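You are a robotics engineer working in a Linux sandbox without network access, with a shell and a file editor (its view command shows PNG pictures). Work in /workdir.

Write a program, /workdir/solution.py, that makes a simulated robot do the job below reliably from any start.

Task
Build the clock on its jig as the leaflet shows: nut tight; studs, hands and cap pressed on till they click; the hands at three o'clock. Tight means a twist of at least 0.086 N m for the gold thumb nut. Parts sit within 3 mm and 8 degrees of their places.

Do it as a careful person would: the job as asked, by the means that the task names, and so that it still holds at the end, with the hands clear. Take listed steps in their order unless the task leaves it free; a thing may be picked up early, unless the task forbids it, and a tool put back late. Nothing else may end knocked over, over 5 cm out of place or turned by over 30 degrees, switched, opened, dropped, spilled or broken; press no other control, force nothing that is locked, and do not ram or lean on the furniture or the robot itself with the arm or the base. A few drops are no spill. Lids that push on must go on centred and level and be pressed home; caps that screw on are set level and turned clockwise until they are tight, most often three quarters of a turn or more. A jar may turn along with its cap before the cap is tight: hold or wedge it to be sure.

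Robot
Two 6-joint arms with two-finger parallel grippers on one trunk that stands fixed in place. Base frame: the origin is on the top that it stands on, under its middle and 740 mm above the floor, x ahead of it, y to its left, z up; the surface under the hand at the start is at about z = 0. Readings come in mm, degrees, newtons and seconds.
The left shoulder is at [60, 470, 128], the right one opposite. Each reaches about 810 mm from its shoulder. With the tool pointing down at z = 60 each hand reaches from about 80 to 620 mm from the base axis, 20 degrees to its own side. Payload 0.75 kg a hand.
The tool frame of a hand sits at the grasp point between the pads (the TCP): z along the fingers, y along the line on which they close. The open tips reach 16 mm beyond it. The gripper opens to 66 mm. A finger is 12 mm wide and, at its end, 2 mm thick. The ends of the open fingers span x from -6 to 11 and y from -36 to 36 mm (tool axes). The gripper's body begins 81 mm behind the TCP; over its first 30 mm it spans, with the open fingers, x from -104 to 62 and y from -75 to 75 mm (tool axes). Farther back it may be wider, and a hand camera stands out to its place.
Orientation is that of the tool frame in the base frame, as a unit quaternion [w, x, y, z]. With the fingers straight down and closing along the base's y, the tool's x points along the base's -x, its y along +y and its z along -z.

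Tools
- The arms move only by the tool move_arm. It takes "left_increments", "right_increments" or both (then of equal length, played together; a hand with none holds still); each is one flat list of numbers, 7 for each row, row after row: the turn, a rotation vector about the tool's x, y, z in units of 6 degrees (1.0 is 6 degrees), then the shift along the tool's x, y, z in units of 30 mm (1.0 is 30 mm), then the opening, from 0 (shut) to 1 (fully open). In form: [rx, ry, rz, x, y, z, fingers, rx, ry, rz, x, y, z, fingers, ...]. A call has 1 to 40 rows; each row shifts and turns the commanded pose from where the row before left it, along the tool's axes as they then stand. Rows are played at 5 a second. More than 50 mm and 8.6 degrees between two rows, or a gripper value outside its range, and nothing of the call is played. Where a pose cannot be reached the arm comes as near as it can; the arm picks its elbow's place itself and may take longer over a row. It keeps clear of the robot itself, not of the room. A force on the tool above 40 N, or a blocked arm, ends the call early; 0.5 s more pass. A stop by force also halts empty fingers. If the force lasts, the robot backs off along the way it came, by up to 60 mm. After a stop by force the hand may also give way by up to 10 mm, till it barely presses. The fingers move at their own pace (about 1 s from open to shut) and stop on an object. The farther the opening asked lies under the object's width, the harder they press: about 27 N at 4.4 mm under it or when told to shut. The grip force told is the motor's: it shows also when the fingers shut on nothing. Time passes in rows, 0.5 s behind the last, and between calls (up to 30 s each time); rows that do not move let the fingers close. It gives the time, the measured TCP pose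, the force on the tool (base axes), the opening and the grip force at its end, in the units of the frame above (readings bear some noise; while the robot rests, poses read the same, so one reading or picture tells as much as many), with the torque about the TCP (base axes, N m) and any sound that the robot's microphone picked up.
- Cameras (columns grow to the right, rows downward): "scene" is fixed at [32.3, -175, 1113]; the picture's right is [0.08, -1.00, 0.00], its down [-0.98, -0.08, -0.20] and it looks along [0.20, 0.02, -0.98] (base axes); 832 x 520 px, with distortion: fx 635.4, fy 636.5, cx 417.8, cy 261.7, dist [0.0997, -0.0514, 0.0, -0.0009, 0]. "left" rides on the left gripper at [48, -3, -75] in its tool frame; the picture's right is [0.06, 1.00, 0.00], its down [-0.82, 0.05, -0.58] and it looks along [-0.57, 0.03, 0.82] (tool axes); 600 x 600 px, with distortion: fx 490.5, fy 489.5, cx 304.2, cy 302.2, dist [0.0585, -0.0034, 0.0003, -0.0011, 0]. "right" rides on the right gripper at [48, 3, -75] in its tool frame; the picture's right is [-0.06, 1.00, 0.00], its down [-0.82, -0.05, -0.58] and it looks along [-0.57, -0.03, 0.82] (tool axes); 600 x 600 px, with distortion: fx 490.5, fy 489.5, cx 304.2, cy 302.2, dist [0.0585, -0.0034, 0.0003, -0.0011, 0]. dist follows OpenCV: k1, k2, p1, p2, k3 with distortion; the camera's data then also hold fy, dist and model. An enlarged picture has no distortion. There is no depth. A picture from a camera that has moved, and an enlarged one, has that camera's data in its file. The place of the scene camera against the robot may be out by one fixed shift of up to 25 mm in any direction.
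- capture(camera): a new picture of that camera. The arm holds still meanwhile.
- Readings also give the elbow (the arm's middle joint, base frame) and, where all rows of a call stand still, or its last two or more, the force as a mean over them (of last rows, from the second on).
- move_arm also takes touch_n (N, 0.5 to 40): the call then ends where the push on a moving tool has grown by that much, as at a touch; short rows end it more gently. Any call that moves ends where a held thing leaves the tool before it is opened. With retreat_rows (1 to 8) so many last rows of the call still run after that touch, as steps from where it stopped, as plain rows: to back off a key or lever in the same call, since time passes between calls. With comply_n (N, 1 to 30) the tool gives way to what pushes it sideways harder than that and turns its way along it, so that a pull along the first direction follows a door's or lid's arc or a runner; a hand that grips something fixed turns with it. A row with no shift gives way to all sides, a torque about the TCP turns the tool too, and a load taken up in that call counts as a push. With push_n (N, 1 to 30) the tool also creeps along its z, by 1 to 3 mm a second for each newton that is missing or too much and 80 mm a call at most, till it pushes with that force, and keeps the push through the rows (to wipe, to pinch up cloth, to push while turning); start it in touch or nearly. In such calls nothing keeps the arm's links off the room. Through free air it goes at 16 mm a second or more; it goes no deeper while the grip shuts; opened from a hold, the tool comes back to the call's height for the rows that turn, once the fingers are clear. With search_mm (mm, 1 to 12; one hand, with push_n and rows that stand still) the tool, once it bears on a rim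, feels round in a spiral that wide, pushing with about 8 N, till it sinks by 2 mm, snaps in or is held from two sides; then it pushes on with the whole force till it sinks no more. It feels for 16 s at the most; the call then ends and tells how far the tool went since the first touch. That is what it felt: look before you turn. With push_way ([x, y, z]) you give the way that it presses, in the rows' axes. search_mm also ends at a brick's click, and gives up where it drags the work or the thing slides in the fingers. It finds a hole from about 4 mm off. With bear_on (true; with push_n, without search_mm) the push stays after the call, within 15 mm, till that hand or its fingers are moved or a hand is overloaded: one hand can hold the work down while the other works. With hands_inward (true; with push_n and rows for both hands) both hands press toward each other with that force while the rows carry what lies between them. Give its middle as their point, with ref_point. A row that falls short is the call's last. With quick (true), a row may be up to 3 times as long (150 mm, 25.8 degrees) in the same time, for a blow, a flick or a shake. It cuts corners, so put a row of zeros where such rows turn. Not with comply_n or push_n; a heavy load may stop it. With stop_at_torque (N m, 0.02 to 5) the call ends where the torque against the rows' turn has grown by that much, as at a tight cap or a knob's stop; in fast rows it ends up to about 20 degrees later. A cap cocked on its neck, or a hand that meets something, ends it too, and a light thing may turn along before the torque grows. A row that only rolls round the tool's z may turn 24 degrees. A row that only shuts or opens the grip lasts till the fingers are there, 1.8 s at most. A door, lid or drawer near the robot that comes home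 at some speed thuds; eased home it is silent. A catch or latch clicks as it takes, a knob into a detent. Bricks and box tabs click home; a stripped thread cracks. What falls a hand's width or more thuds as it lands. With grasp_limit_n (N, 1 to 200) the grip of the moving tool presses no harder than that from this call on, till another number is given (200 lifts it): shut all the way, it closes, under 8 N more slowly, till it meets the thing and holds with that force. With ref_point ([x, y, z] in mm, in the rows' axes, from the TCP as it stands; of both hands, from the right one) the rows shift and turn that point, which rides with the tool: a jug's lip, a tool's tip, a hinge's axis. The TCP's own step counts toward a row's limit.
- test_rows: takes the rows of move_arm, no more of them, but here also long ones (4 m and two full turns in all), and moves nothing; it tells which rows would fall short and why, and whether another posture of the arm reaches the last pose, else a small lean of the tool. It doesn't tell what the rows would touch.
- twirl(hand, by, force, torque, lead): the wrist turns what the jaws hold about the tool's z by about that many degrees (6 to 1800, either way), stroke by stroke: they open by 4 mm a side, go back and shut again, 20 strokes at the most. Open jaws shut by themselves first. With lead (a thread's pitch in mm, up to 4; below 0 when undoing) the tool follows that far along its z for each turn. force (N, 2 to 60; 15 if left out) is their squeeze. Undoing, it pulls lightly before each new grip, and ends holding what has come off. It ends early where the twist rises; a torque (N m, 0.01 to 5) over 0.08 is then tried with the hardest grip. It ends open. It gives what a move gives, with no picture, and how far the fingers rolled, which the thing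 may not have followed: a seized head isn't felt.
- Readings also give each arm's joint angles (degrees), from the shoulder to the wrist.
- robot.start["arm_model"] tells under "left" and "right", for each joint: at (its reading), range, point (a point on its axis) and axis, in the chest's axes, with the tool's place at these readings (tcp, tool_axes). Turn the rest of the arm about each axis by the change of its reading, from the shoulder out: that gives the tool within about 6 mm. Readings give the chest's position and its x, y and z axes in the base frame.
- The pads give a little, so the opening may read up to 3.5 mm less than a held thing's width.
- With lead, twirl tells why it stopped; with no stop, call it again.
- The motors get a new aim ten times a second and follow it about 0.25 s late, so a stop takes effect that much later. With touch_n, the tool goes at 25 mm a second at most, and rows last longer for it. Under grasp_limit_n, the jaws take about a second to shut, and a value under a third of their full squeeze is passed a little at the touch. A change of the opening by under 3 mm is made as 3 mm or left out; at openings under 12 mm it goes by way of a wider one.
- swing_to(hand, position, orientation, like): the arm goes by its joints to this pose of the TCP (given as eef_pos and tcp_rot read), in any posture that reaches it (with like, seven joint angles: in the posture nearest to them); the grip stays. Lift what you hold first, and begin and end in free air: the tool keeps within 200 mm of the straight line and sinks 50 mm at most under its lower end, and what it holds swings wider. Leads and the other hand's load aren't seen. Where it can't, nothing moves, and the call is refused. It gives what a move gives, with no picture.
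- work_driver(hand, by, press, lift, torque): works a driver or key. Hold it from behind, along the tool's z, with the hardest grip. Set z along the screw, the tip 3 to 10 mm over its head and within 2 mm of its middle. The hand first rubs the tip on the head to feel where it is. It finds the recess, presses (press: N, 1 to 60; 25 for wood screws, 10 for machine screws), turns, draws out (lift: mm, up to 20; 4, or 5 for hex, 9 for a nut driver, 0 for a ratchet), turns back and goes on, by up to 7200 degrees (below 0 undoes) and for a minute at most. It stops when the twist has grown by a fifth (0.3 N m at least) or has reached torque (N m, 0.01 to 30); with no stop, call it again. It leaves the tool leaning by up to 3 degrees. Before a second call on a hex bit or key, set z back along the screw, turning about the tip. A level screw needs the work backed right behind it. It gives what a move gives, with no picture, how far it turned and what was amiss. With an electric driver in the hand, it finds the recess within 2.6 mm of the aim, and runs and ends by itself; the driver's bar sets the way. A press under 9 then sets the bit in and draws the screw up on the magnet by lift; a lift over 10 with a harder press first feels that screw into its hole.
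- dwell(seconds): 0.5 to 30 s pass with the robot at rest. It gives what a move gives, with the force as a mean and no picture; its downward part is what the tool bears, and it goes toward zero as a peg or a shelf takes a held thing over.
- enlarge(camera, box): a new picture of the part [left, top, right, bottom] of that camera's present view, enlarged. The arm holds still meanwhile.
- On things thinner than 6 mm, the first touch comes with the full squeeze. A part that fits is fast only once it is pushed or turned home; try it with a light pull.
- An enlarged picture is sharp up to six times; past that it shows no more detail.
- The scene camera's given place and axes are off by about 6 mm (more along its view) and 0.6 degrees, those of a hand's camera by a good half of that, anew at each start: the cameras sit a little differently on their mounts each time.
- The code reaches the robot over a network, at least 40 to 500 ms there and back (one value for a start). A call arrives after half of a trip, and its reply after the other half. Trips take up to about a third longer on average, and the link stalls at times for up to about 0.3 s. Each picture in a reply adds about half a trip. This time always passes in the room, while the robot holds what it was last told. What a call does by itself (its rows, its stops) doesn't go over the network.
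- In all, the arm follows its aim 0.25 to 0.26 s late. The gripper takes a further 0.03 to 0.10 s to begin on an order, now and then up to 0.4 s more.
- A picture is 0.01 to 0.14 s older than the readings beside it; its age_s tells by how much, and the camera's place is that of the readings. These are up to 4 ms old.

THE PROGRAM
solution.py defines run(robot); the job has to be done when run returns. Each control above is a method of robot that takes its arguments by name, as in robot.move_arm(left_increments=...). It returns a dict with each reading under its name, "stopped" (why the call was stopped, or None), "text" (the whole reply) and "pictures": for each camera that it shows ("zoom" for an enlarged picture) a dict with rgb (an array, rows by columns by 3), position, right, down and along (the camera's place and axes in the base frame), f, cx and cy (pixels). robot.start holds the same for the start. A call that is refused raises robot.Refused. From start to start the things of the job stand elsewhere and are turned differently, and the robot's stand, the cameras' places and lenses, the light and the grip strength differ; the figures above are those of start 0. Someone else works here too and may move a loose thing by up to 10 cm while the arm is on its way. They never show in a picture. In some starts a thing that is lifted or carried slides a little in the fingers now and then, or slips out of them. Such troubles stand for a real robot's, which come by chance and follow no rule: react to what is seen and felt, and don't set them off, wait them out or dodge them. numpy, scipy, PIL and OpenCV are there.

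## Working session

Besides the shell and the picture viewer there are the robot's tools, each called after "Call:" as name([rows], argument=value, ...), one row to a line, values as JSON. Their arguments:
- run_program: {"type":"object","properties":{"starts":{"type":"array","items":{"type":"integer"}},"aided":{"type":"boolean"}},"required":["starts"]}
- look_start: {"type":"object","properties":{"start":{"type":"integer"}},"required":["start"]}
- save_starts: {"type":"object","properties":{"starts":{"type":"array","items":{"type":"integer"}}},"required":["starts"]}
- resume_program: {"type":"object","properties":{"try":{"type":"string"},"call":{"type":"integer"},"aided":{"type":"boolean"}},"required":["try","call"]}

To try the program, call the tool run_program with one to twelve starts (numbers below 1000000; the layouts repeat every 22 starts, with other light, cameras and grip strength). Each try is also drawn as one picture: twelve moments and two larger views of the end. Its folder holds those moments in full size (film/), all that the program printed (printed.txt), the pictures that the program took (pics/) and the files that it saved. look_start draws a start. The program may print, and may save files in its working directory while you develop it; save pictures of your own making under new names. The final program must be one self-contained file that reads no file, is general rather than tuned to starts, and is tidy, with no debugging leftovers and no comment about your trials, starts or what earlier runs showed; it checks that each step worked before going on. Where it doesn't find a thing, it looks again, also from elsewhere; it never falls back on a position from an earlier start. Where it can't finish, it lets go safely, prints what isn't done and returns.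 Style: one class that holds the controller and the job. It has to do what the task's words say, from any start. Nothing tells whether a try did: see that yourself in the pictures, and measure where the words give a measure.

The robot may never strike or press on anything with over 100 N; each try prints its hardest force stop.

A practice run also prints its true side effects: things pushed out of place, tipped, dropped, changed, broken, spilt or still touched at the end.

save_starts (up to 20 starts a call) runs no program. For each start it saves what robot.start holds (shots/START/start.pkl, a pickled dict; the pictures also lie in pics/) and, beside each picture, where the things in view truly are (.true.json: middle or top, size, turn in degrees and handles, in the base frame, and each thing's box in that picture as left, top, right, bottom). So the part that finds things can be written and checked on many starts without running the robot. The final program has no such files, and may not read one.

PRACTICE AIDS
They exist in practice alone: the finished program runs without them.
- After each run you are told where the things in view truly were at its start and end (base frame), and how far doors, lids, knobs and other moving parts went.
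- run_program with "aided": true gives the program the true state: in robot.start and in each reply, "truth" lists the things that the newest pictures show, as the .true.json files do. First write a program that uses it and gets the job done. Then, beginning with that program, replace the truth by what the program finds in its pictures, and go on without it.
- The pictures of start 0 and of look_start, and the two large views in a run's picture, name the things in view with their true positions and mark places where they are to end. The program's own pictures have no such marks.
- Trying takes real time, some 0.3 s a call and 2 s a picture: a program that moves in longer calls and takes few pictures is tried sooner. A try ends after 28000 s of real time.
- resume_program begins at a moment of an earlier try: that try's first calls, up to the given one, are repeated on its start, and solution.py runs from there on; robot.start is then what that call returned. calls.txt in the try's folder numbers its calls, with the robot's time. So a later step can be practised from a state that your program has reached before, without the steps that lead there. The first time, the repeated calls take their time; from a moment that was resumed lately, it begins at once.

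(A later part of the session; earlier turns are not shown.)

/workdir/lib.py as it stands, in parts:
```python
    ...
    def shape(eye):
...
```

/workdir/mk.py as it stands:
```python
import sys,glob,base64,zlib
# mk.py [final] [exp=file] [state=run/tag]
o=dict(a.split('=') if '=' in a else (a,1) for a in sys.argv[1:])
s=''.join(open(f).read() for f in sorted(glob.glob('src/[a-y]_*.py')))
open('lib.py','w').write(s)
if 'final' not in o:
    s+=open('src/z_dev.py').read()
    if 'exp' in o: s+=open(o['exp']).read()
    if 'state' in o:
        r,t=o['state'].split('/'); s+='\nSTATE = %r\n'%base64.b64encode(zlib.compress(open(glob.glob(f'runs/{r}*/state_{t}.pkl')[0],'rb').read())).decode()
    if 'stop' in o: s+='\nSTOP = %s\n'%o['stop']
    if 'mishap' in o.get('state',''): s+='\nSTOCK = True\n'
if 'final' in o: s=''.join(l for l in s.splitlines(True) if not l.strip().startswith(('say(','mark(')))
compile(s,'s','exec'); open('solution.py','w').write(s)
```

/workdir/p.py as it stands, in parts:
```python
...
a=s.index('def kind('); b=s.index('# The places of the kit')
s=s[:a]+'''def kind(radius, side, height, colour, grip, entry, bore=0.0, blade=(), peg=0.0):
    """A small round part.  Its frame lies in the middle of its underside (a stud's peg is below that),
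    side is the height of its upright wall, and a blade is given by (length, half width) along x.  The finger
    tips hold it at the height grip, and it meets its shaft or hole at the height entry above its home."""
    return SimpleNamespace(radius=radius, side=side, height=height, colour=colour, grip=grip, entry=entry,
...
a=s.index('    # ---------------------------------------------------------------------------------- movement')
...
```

Call:
run_program(starts=[149,158,159,160,161,162,163,164,165,166,167,168])

```text
start 149: the program ran to its end; ended at 1037 s after 709 calls; force stops 0; side effects: none; picture: runs/051_start149/film.png
truly, at the start (base frame, mm): clock movement middle [418.0, 77.0, 30.0], turned -9.0 degrees; poured dial middle [215.0, 63.0, 43.0], turned -56.0 degrees; rubber washer middle [324.0, -319.0, 22.0], turned 95.0 degrees; steel washer middle [328.0, -372.0, 21.0], turned 95.0 degrees; gold thumb nut middle [333.0, -424.0, 16.0], turned 95.0 degrees; gold stud middle [237.0, -470.0, 14.0], turned 95.0 degrees; gold stud middle [279.0, -419.0, 14.0], turned 95.0 degrees; gold stud middle [183.0, -379.0, 14.0], turned 95.0 degrees; gold stud middle [187.0, -426.0, 14.0], turned 95.0 degrees; pearl stud middle [179.0, -331.0, 14.0], turned 95.0 degrees; pearl stud middle [229.0, -375.0, 14.0], turned 95.0 degrees; pearl stud middle [191.0, -474.0, 14.0], turned 95.0 degrees; pearl stud middle [271.0, -323.0, 14.0], turned 95.0 degrees; pearl stud middle [233.0, -423.0, 14.0], turned 95.0 degrees; pearl stud middle [283.0, -467.0, 14.0], turned 95.0 degrees; pearl stud middle [275.0, -371.0, 14.0], turned 95.0 degrees
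truly, at the end (base frame, mm): poured dial middle [298.0, -186.0, 49.0], turned -89.0 degrees; steel washer middle [298.0, -186.0, 53.0], turned 117.0 degrees; gold thumb nut middle [298.0, -185.0, 59.0], turned 100.0 degrees; gold stud middle [298.0, -253.0, 55.0], turned 120.0 degrees; gold stud middle [365.0, -185.0, 55.0], turned -180.0 degrees; gold stud middle [231.0, -186.0, 55.0], turned 138.0 degrees; gold stud middle [297.0, -119.0, 55.0], turned 53.0 degrees; pearl stud middle [331.0, -128.0, 55.0], turned 21.0 degrees; pearl stud middle [239.0, -153.0, 55.0], turned 142.0 degrees; pearl stud middle [355.0, -152.0, 55.0], turned -139.0 degrees; pearl stud middle [356.0, -219.0, 55.0], turned 147.0 degrees; pearl stud middle [264.0, -128.0, 55.0], turned 96.0 degrees; pearl stud middle [265.0, -244.0, 55.0], turned 123.0 degrees; pearl stud middle [332.0, -244.0, 55.0], turned 127.0 degrees; pearl stud middle [240.0, -220.0, 55.0], turned 119.0 degrees; short hour hand middle [298.0, -204.0, 69.0], turned -90.0 degrees

start 158: the program ran to its end; ended at 1016 s after 706 calls; force stops 0; side effects: none; picture: runs/051_start158/film.png
truly, at the start (base frame, mm): clock movement middle [499.0, 105.0, 30.0], turned 22.0 degrees; poured dial middle [288.0, -10.0, 43.0], turned -46.0 degrees; rubber washer middle [358.0, -366.0, 22.0], turned 83.0 degrees; steel washer middle [351.0, -419.0, 21.0], turned 83.0 degrees; gold thumb nut middle [345.0, -471.0, 16.0], turned 83.0 degrees; gold stud middle [242.0, -497.0, 14.0], turned 83.0 degrees; gold stud middle [294.0, -455.0, 14.0], turned 83.0 degrees; gold stud middle [208.0, -396.0, 14.0], turned 83.0 degrees; gold stud middle [202.0, -443.0, 14.0], turned 83.0 degrees; pearl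 stud middle [214.0, -348.0, 14.0], turned 83.0 degrees; pearl stud middle [254.0, -401.0, 14.0], turned 83.0 degrees; pearl stud middle [197.0, -491.0, 14.0], turned 83.0 degrees; pearl stud middle [305.0, -359.0, 14.0], turned 83.0 degrees; pearl stud middle [248.0, -449.0, 14.0], turned 83.0 degrees; pearl stud middle [288.0, -502.0, 14.0], turned 83.0 degrees; pearl stud middle [300.0, -407.0, 14.0], turned 83.0 degrees
truly, at the end (base frame, mm): clock movement middle [361.0, -185.0, 57.0], turned -90.0 degrees; poured dial middle [347.0, -185.0, 49.0], turned -90.0 degrees; steel washer middle [347.0, -186.0, 53.0], turned 118.0 degrees; gold thumb nut middle [348.0, -185.0, 59.0], turned 87.0 degrees; gold stud middle [348.0, -252.0, 55.0], turned 98.0 degrees; gold stud middle [414.0, -185.0, 55.0], turned 171.0 degrees; gold stud middle [280.0, -186.0, 55.0], turned 79.0 degrees; gold stud middle [347.0, -118.0, 55.0], turned 32.0 degrees; pearl stud middle [381.0, -127.0, 55.0], turned 9.0 degrees; pearl stud middle [289.0, -152.0, 55.0], turned 111.0 degrees; pearl stud middle [405.0, -151.0, 55.0], turned -147.0 degrees; pearl stud middle [406.0, -218.0, 55.0], turned 133.0 degrees; pearl stud middle [314.0, -127.0, 55.0], turned 63.0 degrees; pearl stud middle [314.0, -243.0, 55.0], turned 84.0 degrees; pearl stud middle [381.0, -243.0, 55.0], turned 115.0 degrees; pearl stud middle [289.0, -219.0, 55.0], turned 115.0 degrees

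start 159: the program ran to its end; ended at 929 s after 695 calls; force stops 0; side effects: none; picture: runs/051_start159/film.png
truly, at the start (base frame, mm): clock movement middle [544.0, 72.0, 30.0], turned -26.0 degrees; poured dial middle [214.0, -8.0, 43.0], turned -55.0 degrees; rubber washer middle [388.0, -357.0, 22.0], turned 88.0 degrees; steel washer middle [386.0, -411.0, 21.0], turned 88.0 degrees; gold thumb nut middle [384.0, -463.0, 16.0], turned 88.0 degrees; gold stud middle [284.0, -497.0, 14.0], turned 88.0 degrees; gold stud middle [331.0, -451.0, 14.0], turned 88.0 degrees; gold stud middle [241.0, -399.0, 14.0], turned 88.0 degrees; gold stud middle [239.0, -447.0, 14.0], turned 88.0 degrees; pearl stud middle [243.0, -351.0, 14.0], turned 88.0 degrees; pearl stud middle [287.0, -401.0, 14.0], turned 88.0 degrees; pearl stud middle [238.0, -495.0, 14.0], turned 88.0 degrees; pearl stud middle [335.0, -355.0, 14.0], turned 88.0 degrees; pearl stud middle [285.0, -449.0, 14.0], turned 88.0 degrees; pearl stud middle [330.0, -499.0, 14.0], turned 88.0 degrees; pearl stud middle [333.0, -403.0, 14.0], turned 88.0 degrees
truly, at the end (base frame, mm): clock movement middle [361.0, -185.0, 57.0], turned -90.0 degrees; poured dial middle [347.0, -186.0, 49.0], turned -90.0 degrees; rubber washer middle [347.0, -185.0, 44.0], turned 113.0 degrees; steel washer middle [347.0, -186.0, 53.0], turned 117.0 degrees; gold thumb nut middle [348.0, -185.0, 59.0], turned 97.0 degrees; gold stud middle [347.0, -253.0, 55.0], turned 88.0 degrees; gold stud middle [414.0, -185.0, 55.0], turned 176.0 degrees; gold stud middle [280.0, -186.0, 55.0], turned 93.0 degrees; gold stud middle [347.0, -119.0, 55.0], turned 60.0 degrees; pearl stud middle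 [380.0, -128.0, 55.0], turned 24.0 degrees; pearl stud middle [289.0, -152.0, 55.0], turned 116.0 degrees; pearl stud middle [405.0, -152.0, 55.0], turned -174.0 degrees; pearl stud middle [405.0, -219.0, 55.0], turned 136.0 degrees; pearl stud middle [313.0, -128.0, 55.0], turned 66.0 degrees; pearl stud middle [314.0, -244.0, 55.0], turned 88.0 degrees; pearl stud middle [381.0, -244.0, 55.0], turned 120.0 degrees
cap: it is not where it was

start 160: the program ran to its end; ended at 997 s after 709 calls; force stops 0; side effects: none; picture: runs/051_start160/film.png
truly, at the start (base frame, mm): clock movement middle [434.0, 100.0, 30.0], turned 31.0 degrees; poured dial middle [197.0, 11.0, 43.0], turned -86.0 degrees; rubber washer middle [354.0, -340.0, 22.0], turned 84.0 degrees; steel washer middle [348.0, -394.0, 21.0], turned 84.0 degrees; gold thumb nut middle [342.0, -446.0, 16.0], turned 84.0 degrees; gold stud middle [240.0, -472.0, 14.0], turned 84.0 degrees; gold stud middle [291.0, -430.0, 14.0], turned 84.0 degrees; gold stud middle [205.0, -372.0, 14.0], turned 84.0 degrees; gold stud middle [199.0, -419.0, 14.0], turned 84.0 degrees; pearl stud middle [210.0, -324.0, 14.0], turned 84.0 degrees; pearl stud middle [250.0, -377.0, 14.0], turned 84.0 degrees; pearl stud middle [194.0, -467.0, 14.0], turned 84.0 degrees; pearl stud middle [301.0, -334.0, 14.0], turned 84.0 degrees; pearl stud middle [245.0, -425.0, 14.0], turned 84.0 degrees; pearl stud middle [285.0, -477.0, 14.0], turned 84.0 degrees; pearl stud middle [296.0, -382.0, 14.0], turned 84.0 degrees
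truly, at the end (base frame, mm): clock movement middle [312.0, -184.0, 57.0], turned -90.0 degrees; poured dial middle [299.0, -184.0, 49.0], turned -90.0 degrees; rubber washer middle [298.0, -184.0, 44.0], turned 114.0 degrees; steel washer middle [299.0, -184.0, 53.0], turned 115.0 degrees; gold thumb nut middle [299.0, -184.0, 59.0], turned 56.0 degrees; gold stud middle [298.0, -251.0, 55.0], turned 108.0 degrees; gold stud middle [366.0, -185.0, 55.0], turned 164.0 degrees; gold stud middle [232.0, -184.0, 55.0], turned 103.0 degrees; gold stud middle [299.0, -117.0, 55.0], turned 36.0 degrees; pearl stud middle [332.0, -126.0, 55.0], turned 24.0 degrees; pearl stud middle [241.0, -151.0, 55.0], turned 112.0 degrees; pearl stud middle [357.0, -151.0, 55.0], turned -147.0 degrees; pearl stud middle [357.0, -218.0, 55.0], turned 135.0 degrees; pearl stud middle [265.0, -126.0, 55.0], turned 53.0 degrees; pearl stud middle [265.0, -242.0, 55.0], turned 108.0 degrees; pearl stud middle [332.0, -242.0, 55.0], turned 112.0 degrees

start 161: the program ran to its end; ended at 1218 s after 701 calls; force stops 0; side effects: none; picture: runs/051_start161/film.png
truly, at the start (base frame, mm): clock movement middle [448.0, 36.0, 30.0], turned -2.0 degrees; poured dial middle [280.0, 27.0, 43.0], turned -81.0 degrees; rubber washer middle [341.0, -327.0, 22.0], turned 91.0 degrees; steel washer middle [342.0, -381.0, 21.0], turned 91.0 degrees; gold thumb nut middle [344.0, -433.0, 16.0], turned 91.0 degrees; gold stud middle [246.0, -474.0, 14.0], turned 91.0 degrees; gold stud middle [290.0, -424.0, 14.0], turned 91.0 degrees; gold stud middle [197.0, -379.0, 14.0], turned 91.0 degrees; gold stud middle [198.0, -427.0, 14.0], turned 91.0 degrees; pearl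 stud middle [196.0, -331.0, 14.0], turned 91.0 degrees; pearl stud middle [243.0, -378.0, 14.0], turned 91.0 degrees; pearl stud middle [200.0, -475.0, 14.0], turned 91.0 degrees; pearl stud middle [288.0, -328.0, 14.0], turned 91.0 degrees; pearl stud middle [244.0, -426.0, 14.0], turned 91.0 degrees; pearl stud middle [292.0, -472.0, 14.0], turned 91.0 degrees; pearl stud middle [289.0, -376.0, 14.0], turned 91.0 degrees
truly, at the end (base frame, mm): clock movement middle [361.0, -185.0, 57.0], turned -90.0 degrees; poured dial middle [348.0, -185.0, 49.0], turned -90.0 degrees; steel washer middle [347.0, -185.0, 53.0], turned 111.0 degrees; gold thumb nut middle [348.0, -185.0, 59.0], turned 95.0 degrees; gold stud middle [348.0, -252.0, 55.0], turned 109.0 degrees; gold stud middle [415.0, -185.0, 55.0], turned 172.0 degrees; gold stud middle [281.0, -186.0, 55.0], turned 111.0 degrees; gold stud middle [348.0, -118.0, 55.0], turned 48.0 degrees; pearl stud middle [381.0, -127.0, 55.0], turned 32.0 degrees; pearl stud middle [290.0, -152.0, 55.0], turned 119.0 degrees; pearl stud middle [406.0, -152.0, 55.0], turned -138.0 degrees; pearl stud middle [406.0, -219.0, 55.0], turned 144.0 degrees; pearl stud middle [314.0, -128.0, 55.0], turned 68.0 degrees; pearl stud middle [315.0, -244.0, 55.0], turned 116.0 degrees; pearl stud middle [382.0, -243.0, 55.0], turned 123.0 degrees; pearl stud middle [290.0, -219.0, 55.0], turned 119.0 degrees
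cap: it is not where it was

start 162: the program ran to its end; ended at 1000 s after 731 calls; force stops 0; side effects: none; picture: runs/051_start162/film.png
truly, at the start (base frame, mm): clock movement middle [407.0, 14.0, 30.0], turned -19.0 degrees; poured dial middle [190.0, 42.0, 43.0], turned -72.0 degrees; rubber washer middle [351.0, -326.0, 22.0], turned 92.0 degrees; steel washer middle [353.0, -380.0, 21.0], turned 92.0 degrees; gold thumb nut middle [355.0, -432.0, 16.0], turned 92.0 degrees; gold stud middle [257.0, -473.0, 14.0], turned 92.0 degrees; gold stud middle [301.0, -423.0, 14.0], turned 92.0 degrees; gold stud middle [208.0, -379.0, 14.0], turned 92.0 degrees; gold stud middle [209.0, -427.0, 14.0], turned 92.0 degrees; pearl stud middle [206.0, -331.0, 14.0], turned 92.0 degrees; pearl stud middle [254.0, -377.0, 14.0], turned 92.0 degrees; pearl stud middle [211.0, -475.0, 14.0], turned 92.0 degrees; pearl stud middle [298.0, -327.0, 14.0], turned 92.0 degrees; pearl stud middle [255.0, -425.0, 14.0], turned 92.0 degrees; pearl stud middle [303.0, -471.0, 14.0], turned 92.0 degrees; pearl stud middle [300.0, -375.0, 14.0], turned 92.0 degrees
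truly, at the end (base frame, mm): clock movement middle [311.0, -185.0, 57.0], turned -90.0 degrees; poured dial middle [298.0, -185.0, 49.0], turned -90.0 degrees; steel washer middle [298.0, -185.0, 53.0], turned 117.0 degrees; gold thumb nut middle [298.0, -185.0, 59.0], turned 90.0 degrees; gold stud middle [298.0, -252.0, 55.0], turned 116.0 degrees; gold stud middle [365.0, -185.0, 55.0], turned 173.0 degrees; gold stud middle [231.0, -185.0, 55.0], turned 124.0 degrees; gold stud middle [298.0, -118.0, 55.0], turned 44.0 degrees; pearl stud middle [332.0, -127.0, 55.0], turned 32.0 degrees; pearl stud middle [240.0, -151.0, 55.0], turned 120.0 degrees; pearl stud middle [356.0, -152.0, 55.0], turned -146.0 degrees; pearl stud middle [356.0, -219.0, 55.0], turned 144.0 degrees; pearl stud middle [265.0, -127.0, 55.0], turned 88.0 degrees; pearl stud middle [264.0, -243.0, 55.0], turned 115.0 degrees; pearl stud middle [331.0, -243.0, 55.0], turned 124.0 degrees; pearl stud middle [240.0, -218.0, 55.0], turned 120.0 degrees

start 163: the program ran to its end; ended at 1173 s after 721 calls; force stops 0; side effects: none; picture: runs/051_start163/film.png
truly, at the start (base frame, mm): clock movement middle [446.0, 34.0, 30.0], turned 21.0 degrees; poured dial middle [214.0, -21.0, 43.0], turned -59.0 degrees; rubber washer middle [410.0, -365.0, 22.0], turned 76.0 degrees; steel washer middle [397.0, -417.0, 21.0], turned 76.0 degrees; gold thumb nut middle [384.0, -467.0, 16.0], turned 76.0 degrees; gold stud middle [279.0, -480.0, 14.0], turned 76.0 degrees; gold stud middle [335.0, -445.0, 14.0], turned 76.0 degrees; gold stud middle [258.0, -376.0, 14.0], turned 76.0 degrees; gold stud middle [246.0, -422.0, 14.0], turned 76.0 degrees; pearl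 stud middle [270.0, -329.0, 14.0], turned 76.0 degrees; pearl stud middle [302.0, -387.0, 14.0], turned 76.0 degrees; pearl stud middle [234.0, -469.0, 14.0], turned 76.0 degrees; pearl stud middle [359.0, -352.0, 14.0], turned 76.0 degrees; pearl stud middle [291.0, -433.0, 14.0], turned 76.0 degrees; pearl stud middle [323.0, -491.0, 14.0], turned 76.0 degrees; pearl stud middle [347.0, -398.0, 14.0], turned 76.0 degrees
truly, at the end (base frame, mm): clock movement middle [361.0, -185.0, 57.0], turned -90.0 degrees; poured dial middle [347.0, -186.0, 49.0], turned -89.0 degrees; steel washer middle [347.0, -186.0, 53.0], turned 117.0 degrees; gold thumb nut middle [348.0, -185.0, 59.0], turned 95.0 degrees; gold stud middle [348.0, -253.0, 55.0], turned 115.0 degrees; gold stud middle [414.0, -185.0, 55.0], turned 164.0 degrees; gold stud middle [280.0, -187.0, 55.0], turned 109.0 degrees; gold stud middle [346.0, -119.0, 55.0], turned 5.0 degrees; pearl stud middle [380.0, -127.0, 55.0], turned 16.0 degrees; pearl stud middle [289.0, -153.0, 55.0], turned 104.0 degrees; pearl stud middle [405.0, -152.0, 55.0], turned -134.0 degrees; pearl stud middle [406.0, -219.0, 55.0], turned 124.0 degrees; pearl stud middle [313.0, -128.0, 55.0], turned 72.0 degrees; pearl stud middle [314.0, -244.0, 55.0], turned 77.0 degrees; pearl stud middle [381.0, -243.0, 55.0], turned 108.0 degrees; pearl stud middle [290.0, -220.0, 55.0], turned 108.0 degrees

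start 164: the program ran to its end; ended at 458 s after 258 calls; force stops 0; side effects: none; picture: runs/051_start164/film.png
truly, at the start (base frame, mm): clock movement middle [408.0, 87.0, 30.0], turned 7.0 degrees; poured dial middle [241.0, 14.0, 43.0], turned -66.0 degrees; rubber washer middle [335.0, -316.0, 22.0], turned 88.0 degrees; steel washer middle [333.0, -370.0, 21.0], turned 88.0 degrees; gold thumb nut middle [331.0, -422.0, 16.0], turned 88.0 degrees; gold stud middle [231.0, -457.0, 14.0], turned 88.0 degrees; gold stud middle [279.0, -410.0, 14.0], turned 88.0 degrees; gold stud middle [188.0, -359.0, 14.0], turned 88.0 degrees; gold stud middle [187.0, -407.0, 14.0], turned 88.0 degrees; pearl stud middle [190.0, -311.0, 14.0], turned 88.0 degrees; pearl stud middle [234.0, -361.0, 14.0], turned 88.0 degrees; pearl stud middle [185.0, -455.0, 14.0], turned 88.0 degrees; pearl stud middle [282.0, -314.0, 14.0], turned 88.0 degrees; pearl stud middle [233.0, -409.0, 14.0], turned 88.0 degrees; pearl stud middle [277.0, -458.0, 14.0], turned 88.0 degrees; pearl stud middle [280.0, -362.0, 14.0], turned 88.0 degrees
truly, at the end (base frame, mm): clock movement middle [311.0, -184.0, 56.0], turned -90.0 degrees; poured dial middle [297.0, -184.0, 49.0], turned -90.0 degrees; steel washer middle [332.0, -366.0, 21.0], turned 90.0 degrees; gold thumb nut middle [330.0, -417.0, 16.0], turned 89.0 degrees; gold stud middle [231.0, -453.0, 14.0], turned 89.0 degrees; gold stud middle [278.0, -406.0, 14.0], turned 89.0 degrees; gold stud middle [187.0, -356.0, 14.0], turned 89.0 degrees; gold stud middle [186.0, -404.0, 14.0], turned 89.0 degrees; pearl stud middle [188.0, -308.0, 14.0], turned 89.0 degrees; pearl stud middle [233.0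, -357.0, 14.0], turned 89.0 degrees; pearl stud middle [185.0, -452.0, 14.0], turned 89.0 degrees; pearl stud middle [280.0, -310.0, 14.0], turned 89.0 degrees; pearl stud middle [232.0, -405.0, 14.0], turned 89.0 degrees; pearl stud middle [277.0, -453.0, 14.0], turned 90.0 degrees; pearl stud middle [279.0, -358.0, 14.0], turned 89.0 degrees; pearl stud middle [234.0, -309.0, 14.0], turned 89.0 degrees
rubber washer: the fingers missed it
steel washer: the fingers missed it
steel washer: the fingers missed it
steel washer: the fingers missed it
steel washer: the fingers missed it
steel washer: the fingers missed it
steel washer: the fingers missed it
Stopped: the steel washer could not be fitted. Not done: steel washer, nut, gold stud, pearl stud, hour hand, minute hand, cap.

start 165: the program ran to its end; ended at 1034 s after 706 calls; force stops 0; side effects: none; picture: runs/051_start165/film.png
truly, at the start (base frame, mm): clock movement middle [432.0, 56.0, 30.0], turned -33.0 degrees; poured dial middle [198.0, -63.0, 43.0], turned -75.0 degrees; rubber washer middle [339.0, -352.0, 22.0], turned 99.0 degrees; steel washer middle [348.0, -406.0, 21.0], turned 99.0 degrees; gold thumb nut middle [356.0, -457.0, 16.0], turned 99.0 degrees; gold stud middle [265.0, -510.0, 14.0], turned 99.0 degrees; gold stud middle [302.0, -456.0, 14.0], turned 99.0 degrees; gold stud middle [204.0, -423.0, 14.0], turned 99.0 degrees; gold stud middle [212.0, -470.0, 14.0], turned 99.0 degrees; pearl stud middle [196.0, -376.0, 14.0], turned 99.0 degrees; pearl stud middle [249.0, -416.0, 14.0], turned 99.0 degrees; pearl stud middle [219.0, -518.0, 14.0], turned 99.0 degrees; pearl stud middle [287.0, -361.0, 14.0], turned 99.0 degrees; pearl stud middle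 [257.0, -463.0, 14.0], turned 99.0 degrees; pearl stud middle [310.0, -503.0, 14.0], turned 99.0 degrees; pearl stud middle [295.0, -408.0, 14.0], turned 99.0 degrees
truly, at the end (base frame, mm): clock movement middle [361.0, -185.0, 57.0], turned -90.0 degrees; poured dial middle [348.0, -186.0, 49.0], turned -89.0 degrees; steel washer middle [348.0, -186.0, 53.0], turned 118.0 degrees; gold thumb nut middle [348.0, -185.0, 59.0], turned 96.0 degrees; gold stud middle [348.0, -253.0, 55.0], turned 85.0 degrees; gold stud middle [415.0, -185.0, 55.0], turned -172.0 degrees; gold stud middle [281.0, -186.0, 55.0], turned 132.0 degrees; gold stud middle [347.0, -119.0, 55.0], turned 72.0 degrees; pearl stud middle [381.0, -128.0, 55.0], turned 54.0 degrees; pearl stud middle [289.0, -153.0, 55.0], turned 124.0 degrees; pearl stud middle [405.0, -152.0, 55.0], turned -170.0 degrees; pearl stud middle [406.0, -219.0, 55.0], turned 152.0 degrees; pearl stud middle [314.0, -128.0, 55.0], turned 99.0 degrees; pearl stud middle [315.0, -244.0, 55.0], turned 100.0 degrees; pearl stud middle [382.0, -244.0, 55.0], turned 128.0 degrees; pearl stud middle [290.0, -220.0, 55.0], turned 132.0 degrees

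start 166: the program ran to its end; ended at 1224 s after 734 calls; force stops 0; side effects: none; picture: runs/051_start166/film.png
truly, at the start (base frame, mm): clock movement middle [477.0, 77.0, 30.0], turned -18.0 degrees; poured dial middle [242.0, 70.0, 43.0], turned -73.0 degrees; rubber washer middle [345.0, -361.0, 22.0], turned 90.0 degrees; steel washer middle [344.0, -415.0, 21.0], turned 90.0 degrees; gold thumb nut middle [344.0, -467.0, 16.0], turned 90.0 degrees; gold stud middle [245.0, -505.0, 14.0], turned 90.0 degrees; gold stud middle [291.0, -457.0, 14.0], turned 90.0 degrees; gold stud middle [199.0, -409.0, 14.0], turned 90.0 degrees; gold stud middle [199.0, -457.0, 14.0], turned 90.0 degrees; pearl stud middle [200.0, -361.0, 14.0], turned 90.0 degrees; pearl stud middle [245.0, -409.0, 14.0], turned 90.0 degrees; pearl stud middle [199.0, -505.0, 14.0], turned 90.0 degrees; pearl stud middle [292.0, -361.0, 14.0], turned 90.0 degrees; pearl stud middle [245.0, -457.0, 14.0], turned 90.0 degrees; pearl stud middle [291.0, -505.0, 14.0], turned 90.0 degrees; pearl stud middle [291.0, -409.0, 14.0], turned 90.0 degrees
truly, at the end (base frame, mm): poured dial middle [297.0, -186.0, 49.0], turned -90.0 degrees; steel washer middle [297.0, -186.0, 53.0], turned 120.0 degrees; gold thumb nut middle [298.0, -185.0, 59.0], turned 93.0 degrees; gold stud middle [297.0, -253.0, 55.0], turned 90.0 degrees; gold stud middle [364.0, -186.0, 55.0], turned 178.0 degrees; gold stud middle [230.0, -186.0, 55.0], turned 130.0 degrees; gold stud middle [297.0, -119.0, 55.0], turned 82.0 degrees; pearl stud middle [330.0, -128.0, 55.0], turned 30.0 degrees; pearl stud middle [239.0, -153.0, 55.0], turned 81.0 degrees; pearl stud middle [355.0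, -152.0, 55.0], turned -156.0 degrees; pearl stud middle [355.0, -219.0, 55.0], turned 142.0 degrees; pearl stud middle [263.0, -128.0, 55.0], turned 85.0 degrees; pearl stud middle [264.0, -244.0, 55.0], turned 76.0 degrees; pearl stud middle [331.0, -244.0, 55.0], turned 122.0 degrees; pearl stud middle [239.0, -220.0, 55.0], turned 122.0 degrees; short hour hand middle [298.0, -204.0, 69.0], turned -90.0 degrees

start 167: the program ran to its end; ended at 1050 s after 733 calls; force stops 0; side effects: none; picture: runs/051_start167/film.png
truly, at the start (base frame, mm): clock movement middle [495.0, 90.0, 30.0], turned -10.0 degrees; poured dial middle [202.0, -60.0, 43.0], turned -36.0 degrees; rubber washer middle [420.0, -335.0, 22.0], turned 89.0 degrees; steel washer middle [418.0, -389.0, 21.0], turned 89.0 degrees; gold thumb nut middle [417.0, -441.0, 16.0], turned 89.0 degrees; gold stud middle [317.0, -477.0, 14.0], turned 89.0 degrees; gold stud middle [364.0, -430.0, 14.0], turned 89.0 degrees; gold stud middle [274.0, -380.0, 14.0], turned 89.0 degrees; gold stud middle [272.0, -428.0, 14.0], turned 89.0 degrees; pearl stud middle [275.0, -332.0, 14.0], turned 89.0 degrees; pearl stud middle [320.0, -381.0, 14.0], turned 89.0 degrees; pearl stud middle [271.0, -476.0, 14.0], turned 89.0 degrees; pearl stud middle [367.0, -334.0, 14.0], turned 89.0 degrees; pearl stud middle [318.0, -429.0, 14.0], turned 89.0 degrees; pearl stud middle [363.0, -478.0, 14.0], turned 89.0 degrees; pearl stud middle [366.0, -382.0, 14.0], turned 89.0 degrees
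truly, at the end (base frame, mm): clock movement middle [361.0, -185.0, 57.0], turned -90.0 degrees; poured dial middle [347.0, -186.0, 49.0], turned -89.0 degrees; rubber washer middle [347.0, -186.0, 44.0], turned 115.0 degrees; steel washer middle [348.0, -186.0, 53.0], turned 117.0 degrees; gold thumb nut middle [348.0, -185.0, 59.0], turned 88.0 degrees; gold stud middle [348.0, -253.0, 55.0], turned 112.0 degrees; gold stud middle [414.0, -185.0, 55.0], turned 166.0 degrees; gold stud middle [280.0, -186.0, 55.0], turned 120.0 degrees; gold stud middle [347.0, -119.0, 55.0], turned 50.0 degrees; pearl stud middle [380.0, -127.0, 55.0], turned 24.0 degrees; pearl stud middle [289.0, -153.0, 55.0], turned 116.0 degrees; pearl stud middle [405.0, -152.0, 55.0], turned -157.0 degrees; pearl stud middle [406.0, -219.0, 55.0], turned 137.0 degrees; pearl stud middle [313.0, -128.0, 55.0], turned 89.0 degrees; pearl stud middle [314.0, -244.0, 55.0], turned 113.0 degrees; pearl stud middle [381.0, -244.0, 55.0], turned 117.0 degrees

start 168: the program ran to its end; ended at 914 s after 695 calls; force stops 0; side effects: none; picture: runs/051_start168/film.png
truly, at the start (base frame, mm): clock movement middle [419.0, 54.0, 30.0], turned -8.0 degrees; poured dial middle [249.0, 63.0, 43.0], turned -80.0 degrees; rubber washer middle [344.0, -326.0, 22.0], turned 86.0 degrees; steel washer middle [341.0, -380.0, 21.0], turned 86.0 degrees; gold thumb nut middle [337.0, -432.0, 16.0], turned 86.0 degrees; gold stud middle [236.0, -463.0, 14.0], turned 86.0 degrees; gold stud middle [285.0, -419.0, 14.0], turned 86.0 degrees; gold stud middle [196.0, -364.0, 14.0], turned 86.0 degrees; gold stud middle [193.0, -412.0, 14.0], turned 86.0 degrees; pearl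 stud middle [200.0, -316.0, 14.0], turned 86.0 degrees; pearl stud middle [242.0, -368.0, 14.0], turned 86.0 degrees; pearl stud middle [190.0, -460.0, 14.0], turned 86.0 degrees; pearl stud middle [291.0, -323.0, 14.0], turned 86.0 degrees; pearl stud middle [239.0, -415.0, 14.0], turned 86.0 degrees; pearl stud middle [282.0, -466.0, 14.0], turned 86.0 degrees; pearl stud middle [288.0, -371.0, 14.0], turned 86.0 degrees
truly, at the end (base frame, mm): poured dial middle [297.0, -186.0, 49.0], turned -90.0 degrees; steel washer middle [298.0, -186.0, 53.0], turned 120.0 degrees; gold thumb nut middle [298.0, -185.0, 59.0], turned 91.0 degrees; gold stud middle [298.0, -253.0, 55.0], turned 107.0 degrees; gold stud middle [364.0, -185.0, 55.0], turned 167.0 degrees; gold stud middle [230.0, -186.0, 55.0], turned 114.0 degrees; gold stud middle [297.0, -119.0, 55.0], turned 59.0 degrees; pearl stud middle [330.0, -128.0, 55.0], turned 25.0 degrees; pearl stud middle [239.0, -153.0, 55.0], turned 118.0 degrees; pearl stud middle [355.0, -152.0, 55.0], turned -140.0 degrees; pearl stud middle [356.0, -219.0, 55.0], turned 139.0 degrees; pearl stud middle [263.0, -128.0, 55.0], turned 46.0 degrees; pearl stud middle [264.0, -244.0, 55.0], turned 110.0 degrees; pearl stud middle [331.0, -244.0, 55.0], turned 114.0 degrees; pearl stud middle [240.0, -220.0, 55.0], turned 114.0 degrees; short hour hand middle [298.0, -204.0, 69.0], turned -90.0 degrees
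```

```bash
cd /workdir; ls runs/051_start164/pics | grep -v json | tail -n +24 | tr '\n' ' '; grep -n "^KINDS" -B14 -A16 solution.py; cat src/z_dev.py; cat sm.sh o.sh
```

```text
051_right.png 053_right.png 056_right.png 060_right.png 062_right.png 064_right.png 069_right.png 072_right.png 075_right.png 084_right.png 102_right.png 104_zoom.png 105_zoom.png 107_right.png 110_right.png 118_zoom.png 119_zoom.png 120_zoom.png 122_right.png 124_right.png 130_right.png 132_right.png 134_right.png 147_right.png 156_right.png 165_right.png 177_right.png 181_left.png 183_left.png 190_zoom.png 193_zoom.png 195_zoom.png 198_zoom.png 200_zoom.png 202_zoom.png 204_zoom.png 207_zoom.png 209_zoom.png 218_zoom.png 220_right.png 222_right.png 229_zoom.png 230_zoom.png 233_right.png 235_right.png 242_zoom.png 243_zoom.png 245_right.png 247_right.png 255_zoom.png 256_zoom.png 258_right.png 260_right.png 268_zoom.png 269_zoom.png 271_right.png 273_right.png 280_zoom.png 281_zoom.png 283_right.png 286_right.png 254-# The thin white rings of the dial's pattern: middle, half axes, turn, third harmonic in per cent.
255-RINGS = [(-38.98, -0.45, 10.44, 15.51, 169.8, -1.0, 1.4), (-19.08, 37.35, 8.28, 10.56, 101.4, -0.8, -2.1),
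256-         (-13.47, -37.18, 9.80, 11.72, 26.4, -0.4, -0.1), (-0.06, -1.99, 13.35, 17.95, 43.4, 0.2, -0.5),
257-         (21.94, 29.34, 12.20, 13.03, 48.2, 0.0, 0.1), (28.84, -32.03, 9.76, 12.88, 93.7, -1.1, 1.8)]
258-
259-
260-def kind(radius, side, height, on_blue, colour, grip, entry, free=2.2, clicks=True, bore=0.0, blade=(), peg=0.0):
261-    """A small round part.  Its frame lies in the middle of its underside (a stud's peg is below that), side is
262-    the height of its upright wall, and a blade is given by (length, half width) along x.  Its edges show as on_blue
263-    against the mat and as colour elsewhere.  The finger tips hold it at the height grip.  It meets its shaft or
264-    hole at the height entry above its home, and may be let go below free."""
265-    return SimpleNamespace(**locals())
266-
267-
268:KINDS = {
269-    "rubber washer": kind(13.0, 4.0, 4.0, BLACK, BLACK, -1.5, 45, 7, False, bore=4.3),
270-    "steel washer": kind(14.5, 1.6, 1.6, WARM + LIGHT / 2, ANY, -2.2, 35, 7, False, bore=4.3),
271-    "nut": kind(12.0, 9.6, 10.0, GOLD, GOLD, 2.5, 33.5, 6.2, False, bore=4.3),
272-    "gold stud": kind(8.9, 9.2, 12.0, GOLD, GOLD, 2.2, 5, peg=5.0),
273-    "pearl stud": kind(6.5, 9.3, 12.0, WHITE, PALE, 2.2, 5, peg=5.0),
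274-    "hour hand": kind(7.5, 8.1, 8.1, RED, RED, 2.3, 22, bore=2.5, blade=((9, 3.95), (30.9, 5.66), (44.4, 0.6))),
275-    "minute hand": kind(7.5, 8.1, 8.1, WHITE, PALE, 2.3, 13.5, bore=1.75, blade=((9, 3.65), (43.3, 4.1), (62.4, 0.6))),
276-    "cap": kind(6.0, 8.7, 10.0, WARM + DARK / 2, DARK, 2.2, 5),
277-}
278-
279-LEAFLET = [("movement", 1), ("rubber washer", 1), ("dial", 1), ("steel washer", 1), ("nut", 1), ("gold stud", 4),
280-           ("pearl stud", 8), ("hour hand", 1), ("minute hand", 1), ("cap", 1)]
281-
282-# The big things: the heights and turns at which they are sought, how far they reach from their middles, and
283-# the share of their outlines that has to show in an enlarged picture.
284-THINGS = {"dial": SimpleNamespace(heights=[STAND_Z], yaws=range(0, 360, 5), radius=105, match=0.45),


# ======================================================================= development hooks
import sys, pickle, time, base64, zlib, traceback, inspect
np.set_printoptions(suppress=True, linewidth=220, precision=2)
DEV = SimpleNamespace(calls=0, log=[], fits=[], out=None, job=None)
def say(*a):
    print(DEV.calls, *a, file=DEV.out); DEV.out.flush()
def show(T):
    return '%s y%.1f t%.1f' % (T[:3, 3].round(1), yaw_of(T), tilt_of(T))
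class Spy:
    def __init__(s, robot):
        s._r = robot; s.start = robot.start; s.Refused = robot.Refused; s.keep('start', {}, robot.start)
    def keep(s, name, k, r):
        DEV.log.append((name, k, {a: ({c: {d: e for d, e in p.items() if d != 'rgb'} for c, p in b.items()} if a == 'pictures' else b) for a, b in r.items()}))
    def __getattr__(s, name):
        def call(**k):
            r = getattr(s._r, name)(**k); DEV.calls += 1; s.keep(name, k, r)
            extra = [l for l in r['text'].split('\n') if not l.startswith(('time_s', 'left_', 'right_', 'chest', 'right joints', 'left joints', 'hardest', 'stops so far'))]
            if name not in ('capture', 'enlarge') and (extra or r['stopped']): say('   !!', name, r['stopped'], extra)
            return r
        return call
_align = align
def align(view, shape, locate, prior):
    fit = _align(view, shape, locate, prior); DEV.fit = fit
    DEV.fits.append((getattr(view, 'call', DEV.calls), fit.at.astype(np.float16), fit.on_edge)); return fit
_new_view = new_view
def new_view(p):
    v = _new_view(p); v.call = DEV.calls; return v
def _wrap(name, after):
    f = getattr(ClockBuilder, name)
    def g(self, *a, **k):
        r = f(self, *a, **k); after(self, r, *a, **k); return r
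    setattr(ClockBuilder, name, g)
def _obs(self, r, view, name, *a, **k):
    DEV.log[view.call][2].setdefault('seen', {})[name] = inv(view.camera) @ self.where(name)
    f = DEV.fit; say('see', view.source, name, r, 'm%.2f n%d s%.1f' % (f.match, len(f.at), f.surprise), f.step.round(1), show(self.where(name)))
def _play(self, r, arm, path, *a, **k):
    who = [f.function for f in inspect.stack(0)[2:6] if f.function not in ('g', 'move')][:2]
    e = gap(self.reading(arm), links(path[-1], arm.side)[-1]); T = self.tool(arm)
    say('%.0fs' % self.reply['time_s'], '/'.join(who), arm.name[0], 'n%d' % len(path), 'tips', tips_of(T).round(1), 'err', e[:3].round(1), '%.1f' % norm(e[3:]), 'F', np.round(self.reply[arm.name + '_contact_force']).astype(int), 'w', self.width(arm),
        *(('q', self.angles(arm).round().astype(int), 'dq', path[-1] - self.angles(arm), 'lag', arm.lag[:, :3].ravel()) if VERBOSE else ()))
    DEV.log[-1][2]['dev'] = dict(side=arm.side, command=arm.command.copy(), q=self.angles(arm), aim=path[-1], free=k.get('free', True))
_wrap('observe', _obs); _wrap('play', _play)
_wrap('calibrate', lambda self, r, arm: say('lens', arm.name, gap(arm.lens, np.eye(4)), 'm%.2f' % DEV.fit.match, DEV.fit.step))
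_wrap('fingers', lambda self, r, arm, o, **k: say('fingers', o, '->', r, self.reply[arm.name + '_gripper_force']))
_cl = ClockBuilder.check_load
def check_load(self, arm, view):
    DEV.log[-1][2]['load'] = (DEV.held, arm.load.pose.copy(), arm.lens, self.width(arm)); _cl(self, arm, view)
ClockBuilder.check_load = check_load
_at = ClockBuilder.attempt
def attempt(self, name, *a):
    DEV.held = name; DEV.n = getattr(DEV, 'n', 0) + 1
    if DEV.n > STOP: raise KeyError('stop')
    _at(self, name, *a)
ClockBuilder.attempt = attempt
def _load(self, r, arm, view):
    T = self.carried(arm); tr = DEV.log[-1][2].get('truth')
    if tr:
        tr = tr['things'] if isinstance(tr, dict) else tr
        t = min(tr, key=lambda t: norm(t['centre'] - T[:3, 3]))
        say('  TRUE', t['name'], (t['centre'] - T[:3, 3]).round(1), 'tilt', t['tilt'], '%.0f' % tilt_of(T), 'yaw %.0f' % wrap(t['yaw'] - yaw_of(T)))
_wrap('check_load', _load)
def mark(self, tag):
    if tag == 'mishap': tag += str(DEV.calls)
    d = {k: v for k, v in self.__dict__.items() if k not in ('robot', 'reply', 'scene', 'steps')}
    d['scene_pic'] = DEV.scene_pic
    for a in ('left', 'right'): d[a] = SimpleNamespace(**{**vars(d[a]), 'load': None})
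    pickle.dump(d, open('state_%s.pkl' % tag, 'wb')); say('MARK', tag, 'cpu %.0f' % time.process_time())
    pickle.dump((DEV.log, DEV.fits), open('log.pkl', 'wb'))
def restore(robot, blob):
    self = ClockBuilder.__new__(ClockBuilder); self.__dict__.update(pickle.loads(zlib.decompress(base64.b64decode(blob))))
    self.robot, self.reply = robot, robot.start; DEV.scene_pic = self.__dict__.pop('scene_pic')
    self.scene = self.scene_view({**DEV.scene_pic, 'rgb': np.zeros((520, 832, 3), np.uint8)})
    return self
def run(robot):
    DEV.out = open('out.txt', 'w'); robot = Spy(robot)
    try:
        if STATE: self = restore(robot, STATE)
        else:
            DEV.scene_pic = DEV.log[0][2]['pictures']['scene']; self = ClockBuilder(robot)
        DEV.job = self
        main(self); mark(self, 'end')
    except Exception as e:
        say(traceback.format_exc()); print(repr(e)[:200], [f.name for f in traceback.extract_tb(e.__traceback__) if f.name != 'g'][3:])
        if DEV.job: mark(DEV.job, 'fail')
    finally:
        pickle.dump((DEV.log, DEV.fits), open('log.pkl', 'wb'))
def main(self):
    if self.built:
        done = len(self.built); saved = [(p, p.placed) for p in self.parts]; steps = self.steps()
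        for p in self.parts: p.placed = False
        for _ in range(done): next(steps)
        for p, was in saved: p.placed = was
        self.steps = lambda: steps; DEV.n = done
        if STOCK: self.take_stock()
    self.build()
STOP = 99; STOCK = False; STATE = None; VERBOSE = False
#!/bin/bash
# sm.sh RUN : one line per start
for d in runs/$1_*; do f=$d/out.txt
echo "$(basename $d) snaps $(grep -c 'heard: .*snap' $f) pops $(grep -c 'heard: .*pop' $f) other[$(grep -o 'heard: [^]]*' $f | grep -v 'snap' | tr '\n' ' ')] pressed $(grep -c PRESSED $f) feel $(grep -c 'first touch' $f) slid $(grep -c SLID $f) wider $(grep -c WIDER $f) mis $(grep -c MISHAP $f) | $(grep -E 'LEFT (hour|minute|cap)' $f | sed 's/  */ /g; s/\[ /[/g' | awk '{print substr($3,1,1), $(NF-6), $(NF-3), $NF}' | tr -d ']' | tr '\n' ';')"
done
#!/bin/bash
# o.sh run [from] [to]
awk -v a=${2:-0} -v b=${3:-99999} '($1+0>=a && $1+0<=b) || $1 !~ /^[0-9]+$/' runs/$1*/out.txt | sed 's/  */ /g; s/\[ /[/g; s/ \]/]/g' | cut -c1-220
```

View /workdir/runs/051_start164/film.png

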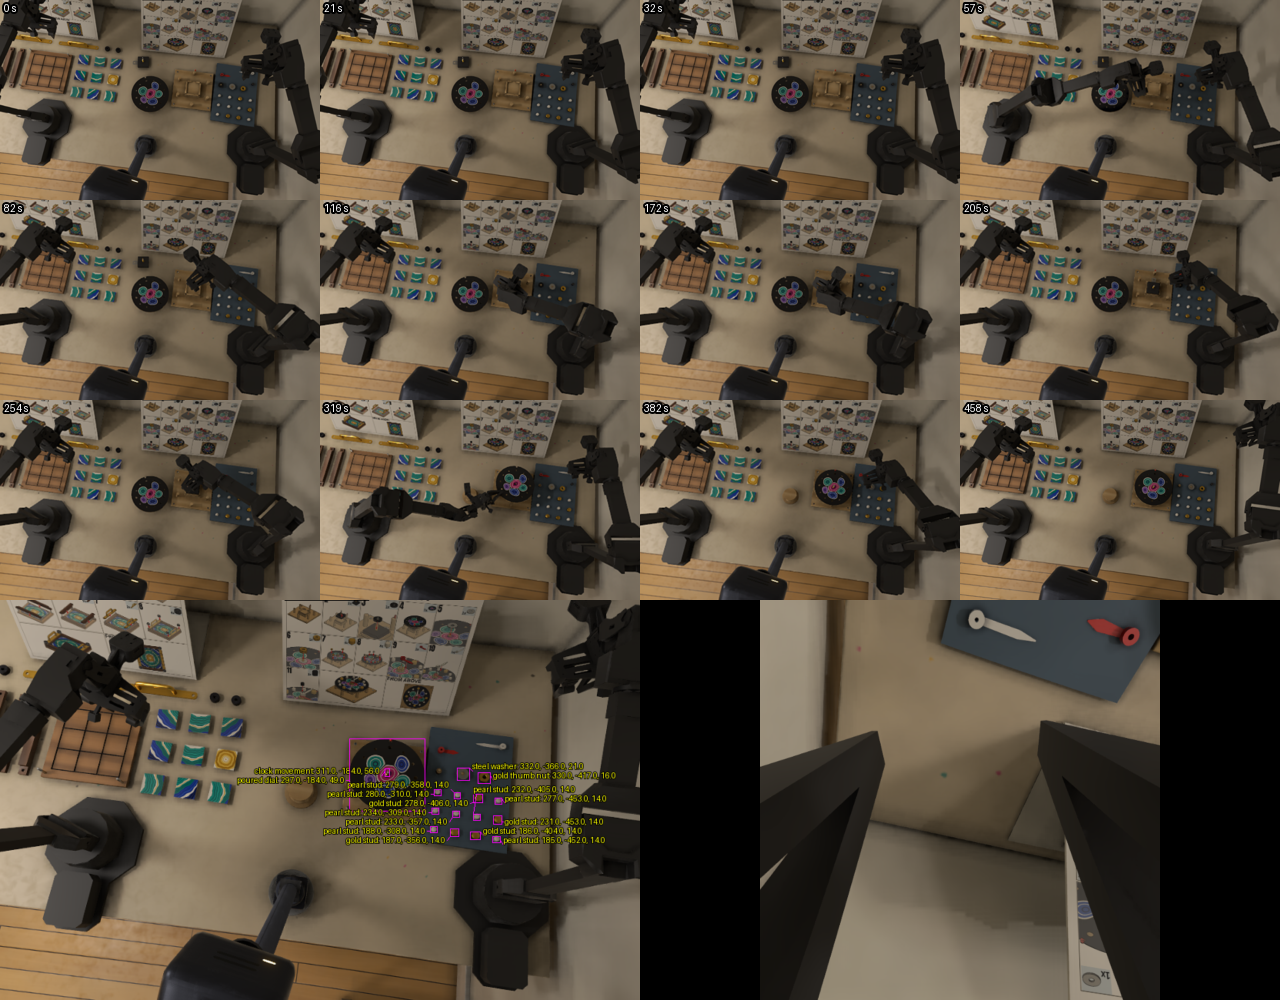

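```bash
cd /workdir && python3 mk.py stop=6 && python3 - <<'E'
import cv2,numpy as np
t=[]
for n in "013_right 015_right 018_right 110_right 124_right 130_right 220_right 222_right".split():
    import glob
    f=glob.glob(f'runs/051_start164/pics/{n}.png')
    if not f: t.append(np.zeros((380,380,3),'uint8')); continue
    im=cv2.imread(f[0]); h,w=im.shape[:2]; s=min(h,w)
    im=cv2.resize(im[(h-s)//2:(h+s)//2,(w-s)//2:(w+s)//2],(380,380),interpolation=cv2.INTER_AREA)
    im=np.clip(im*1.5,0,255).astype('uint8')
    cv2.putText(im,n,(4,20),0,0.7,(0,255,255),2); t.append(im)
cv2.imwrite('v/a.png',np.vstack([np.hstack(t[i:i+4]) for i in range(0,8,4)]))
E
```

```text
(no output)
```

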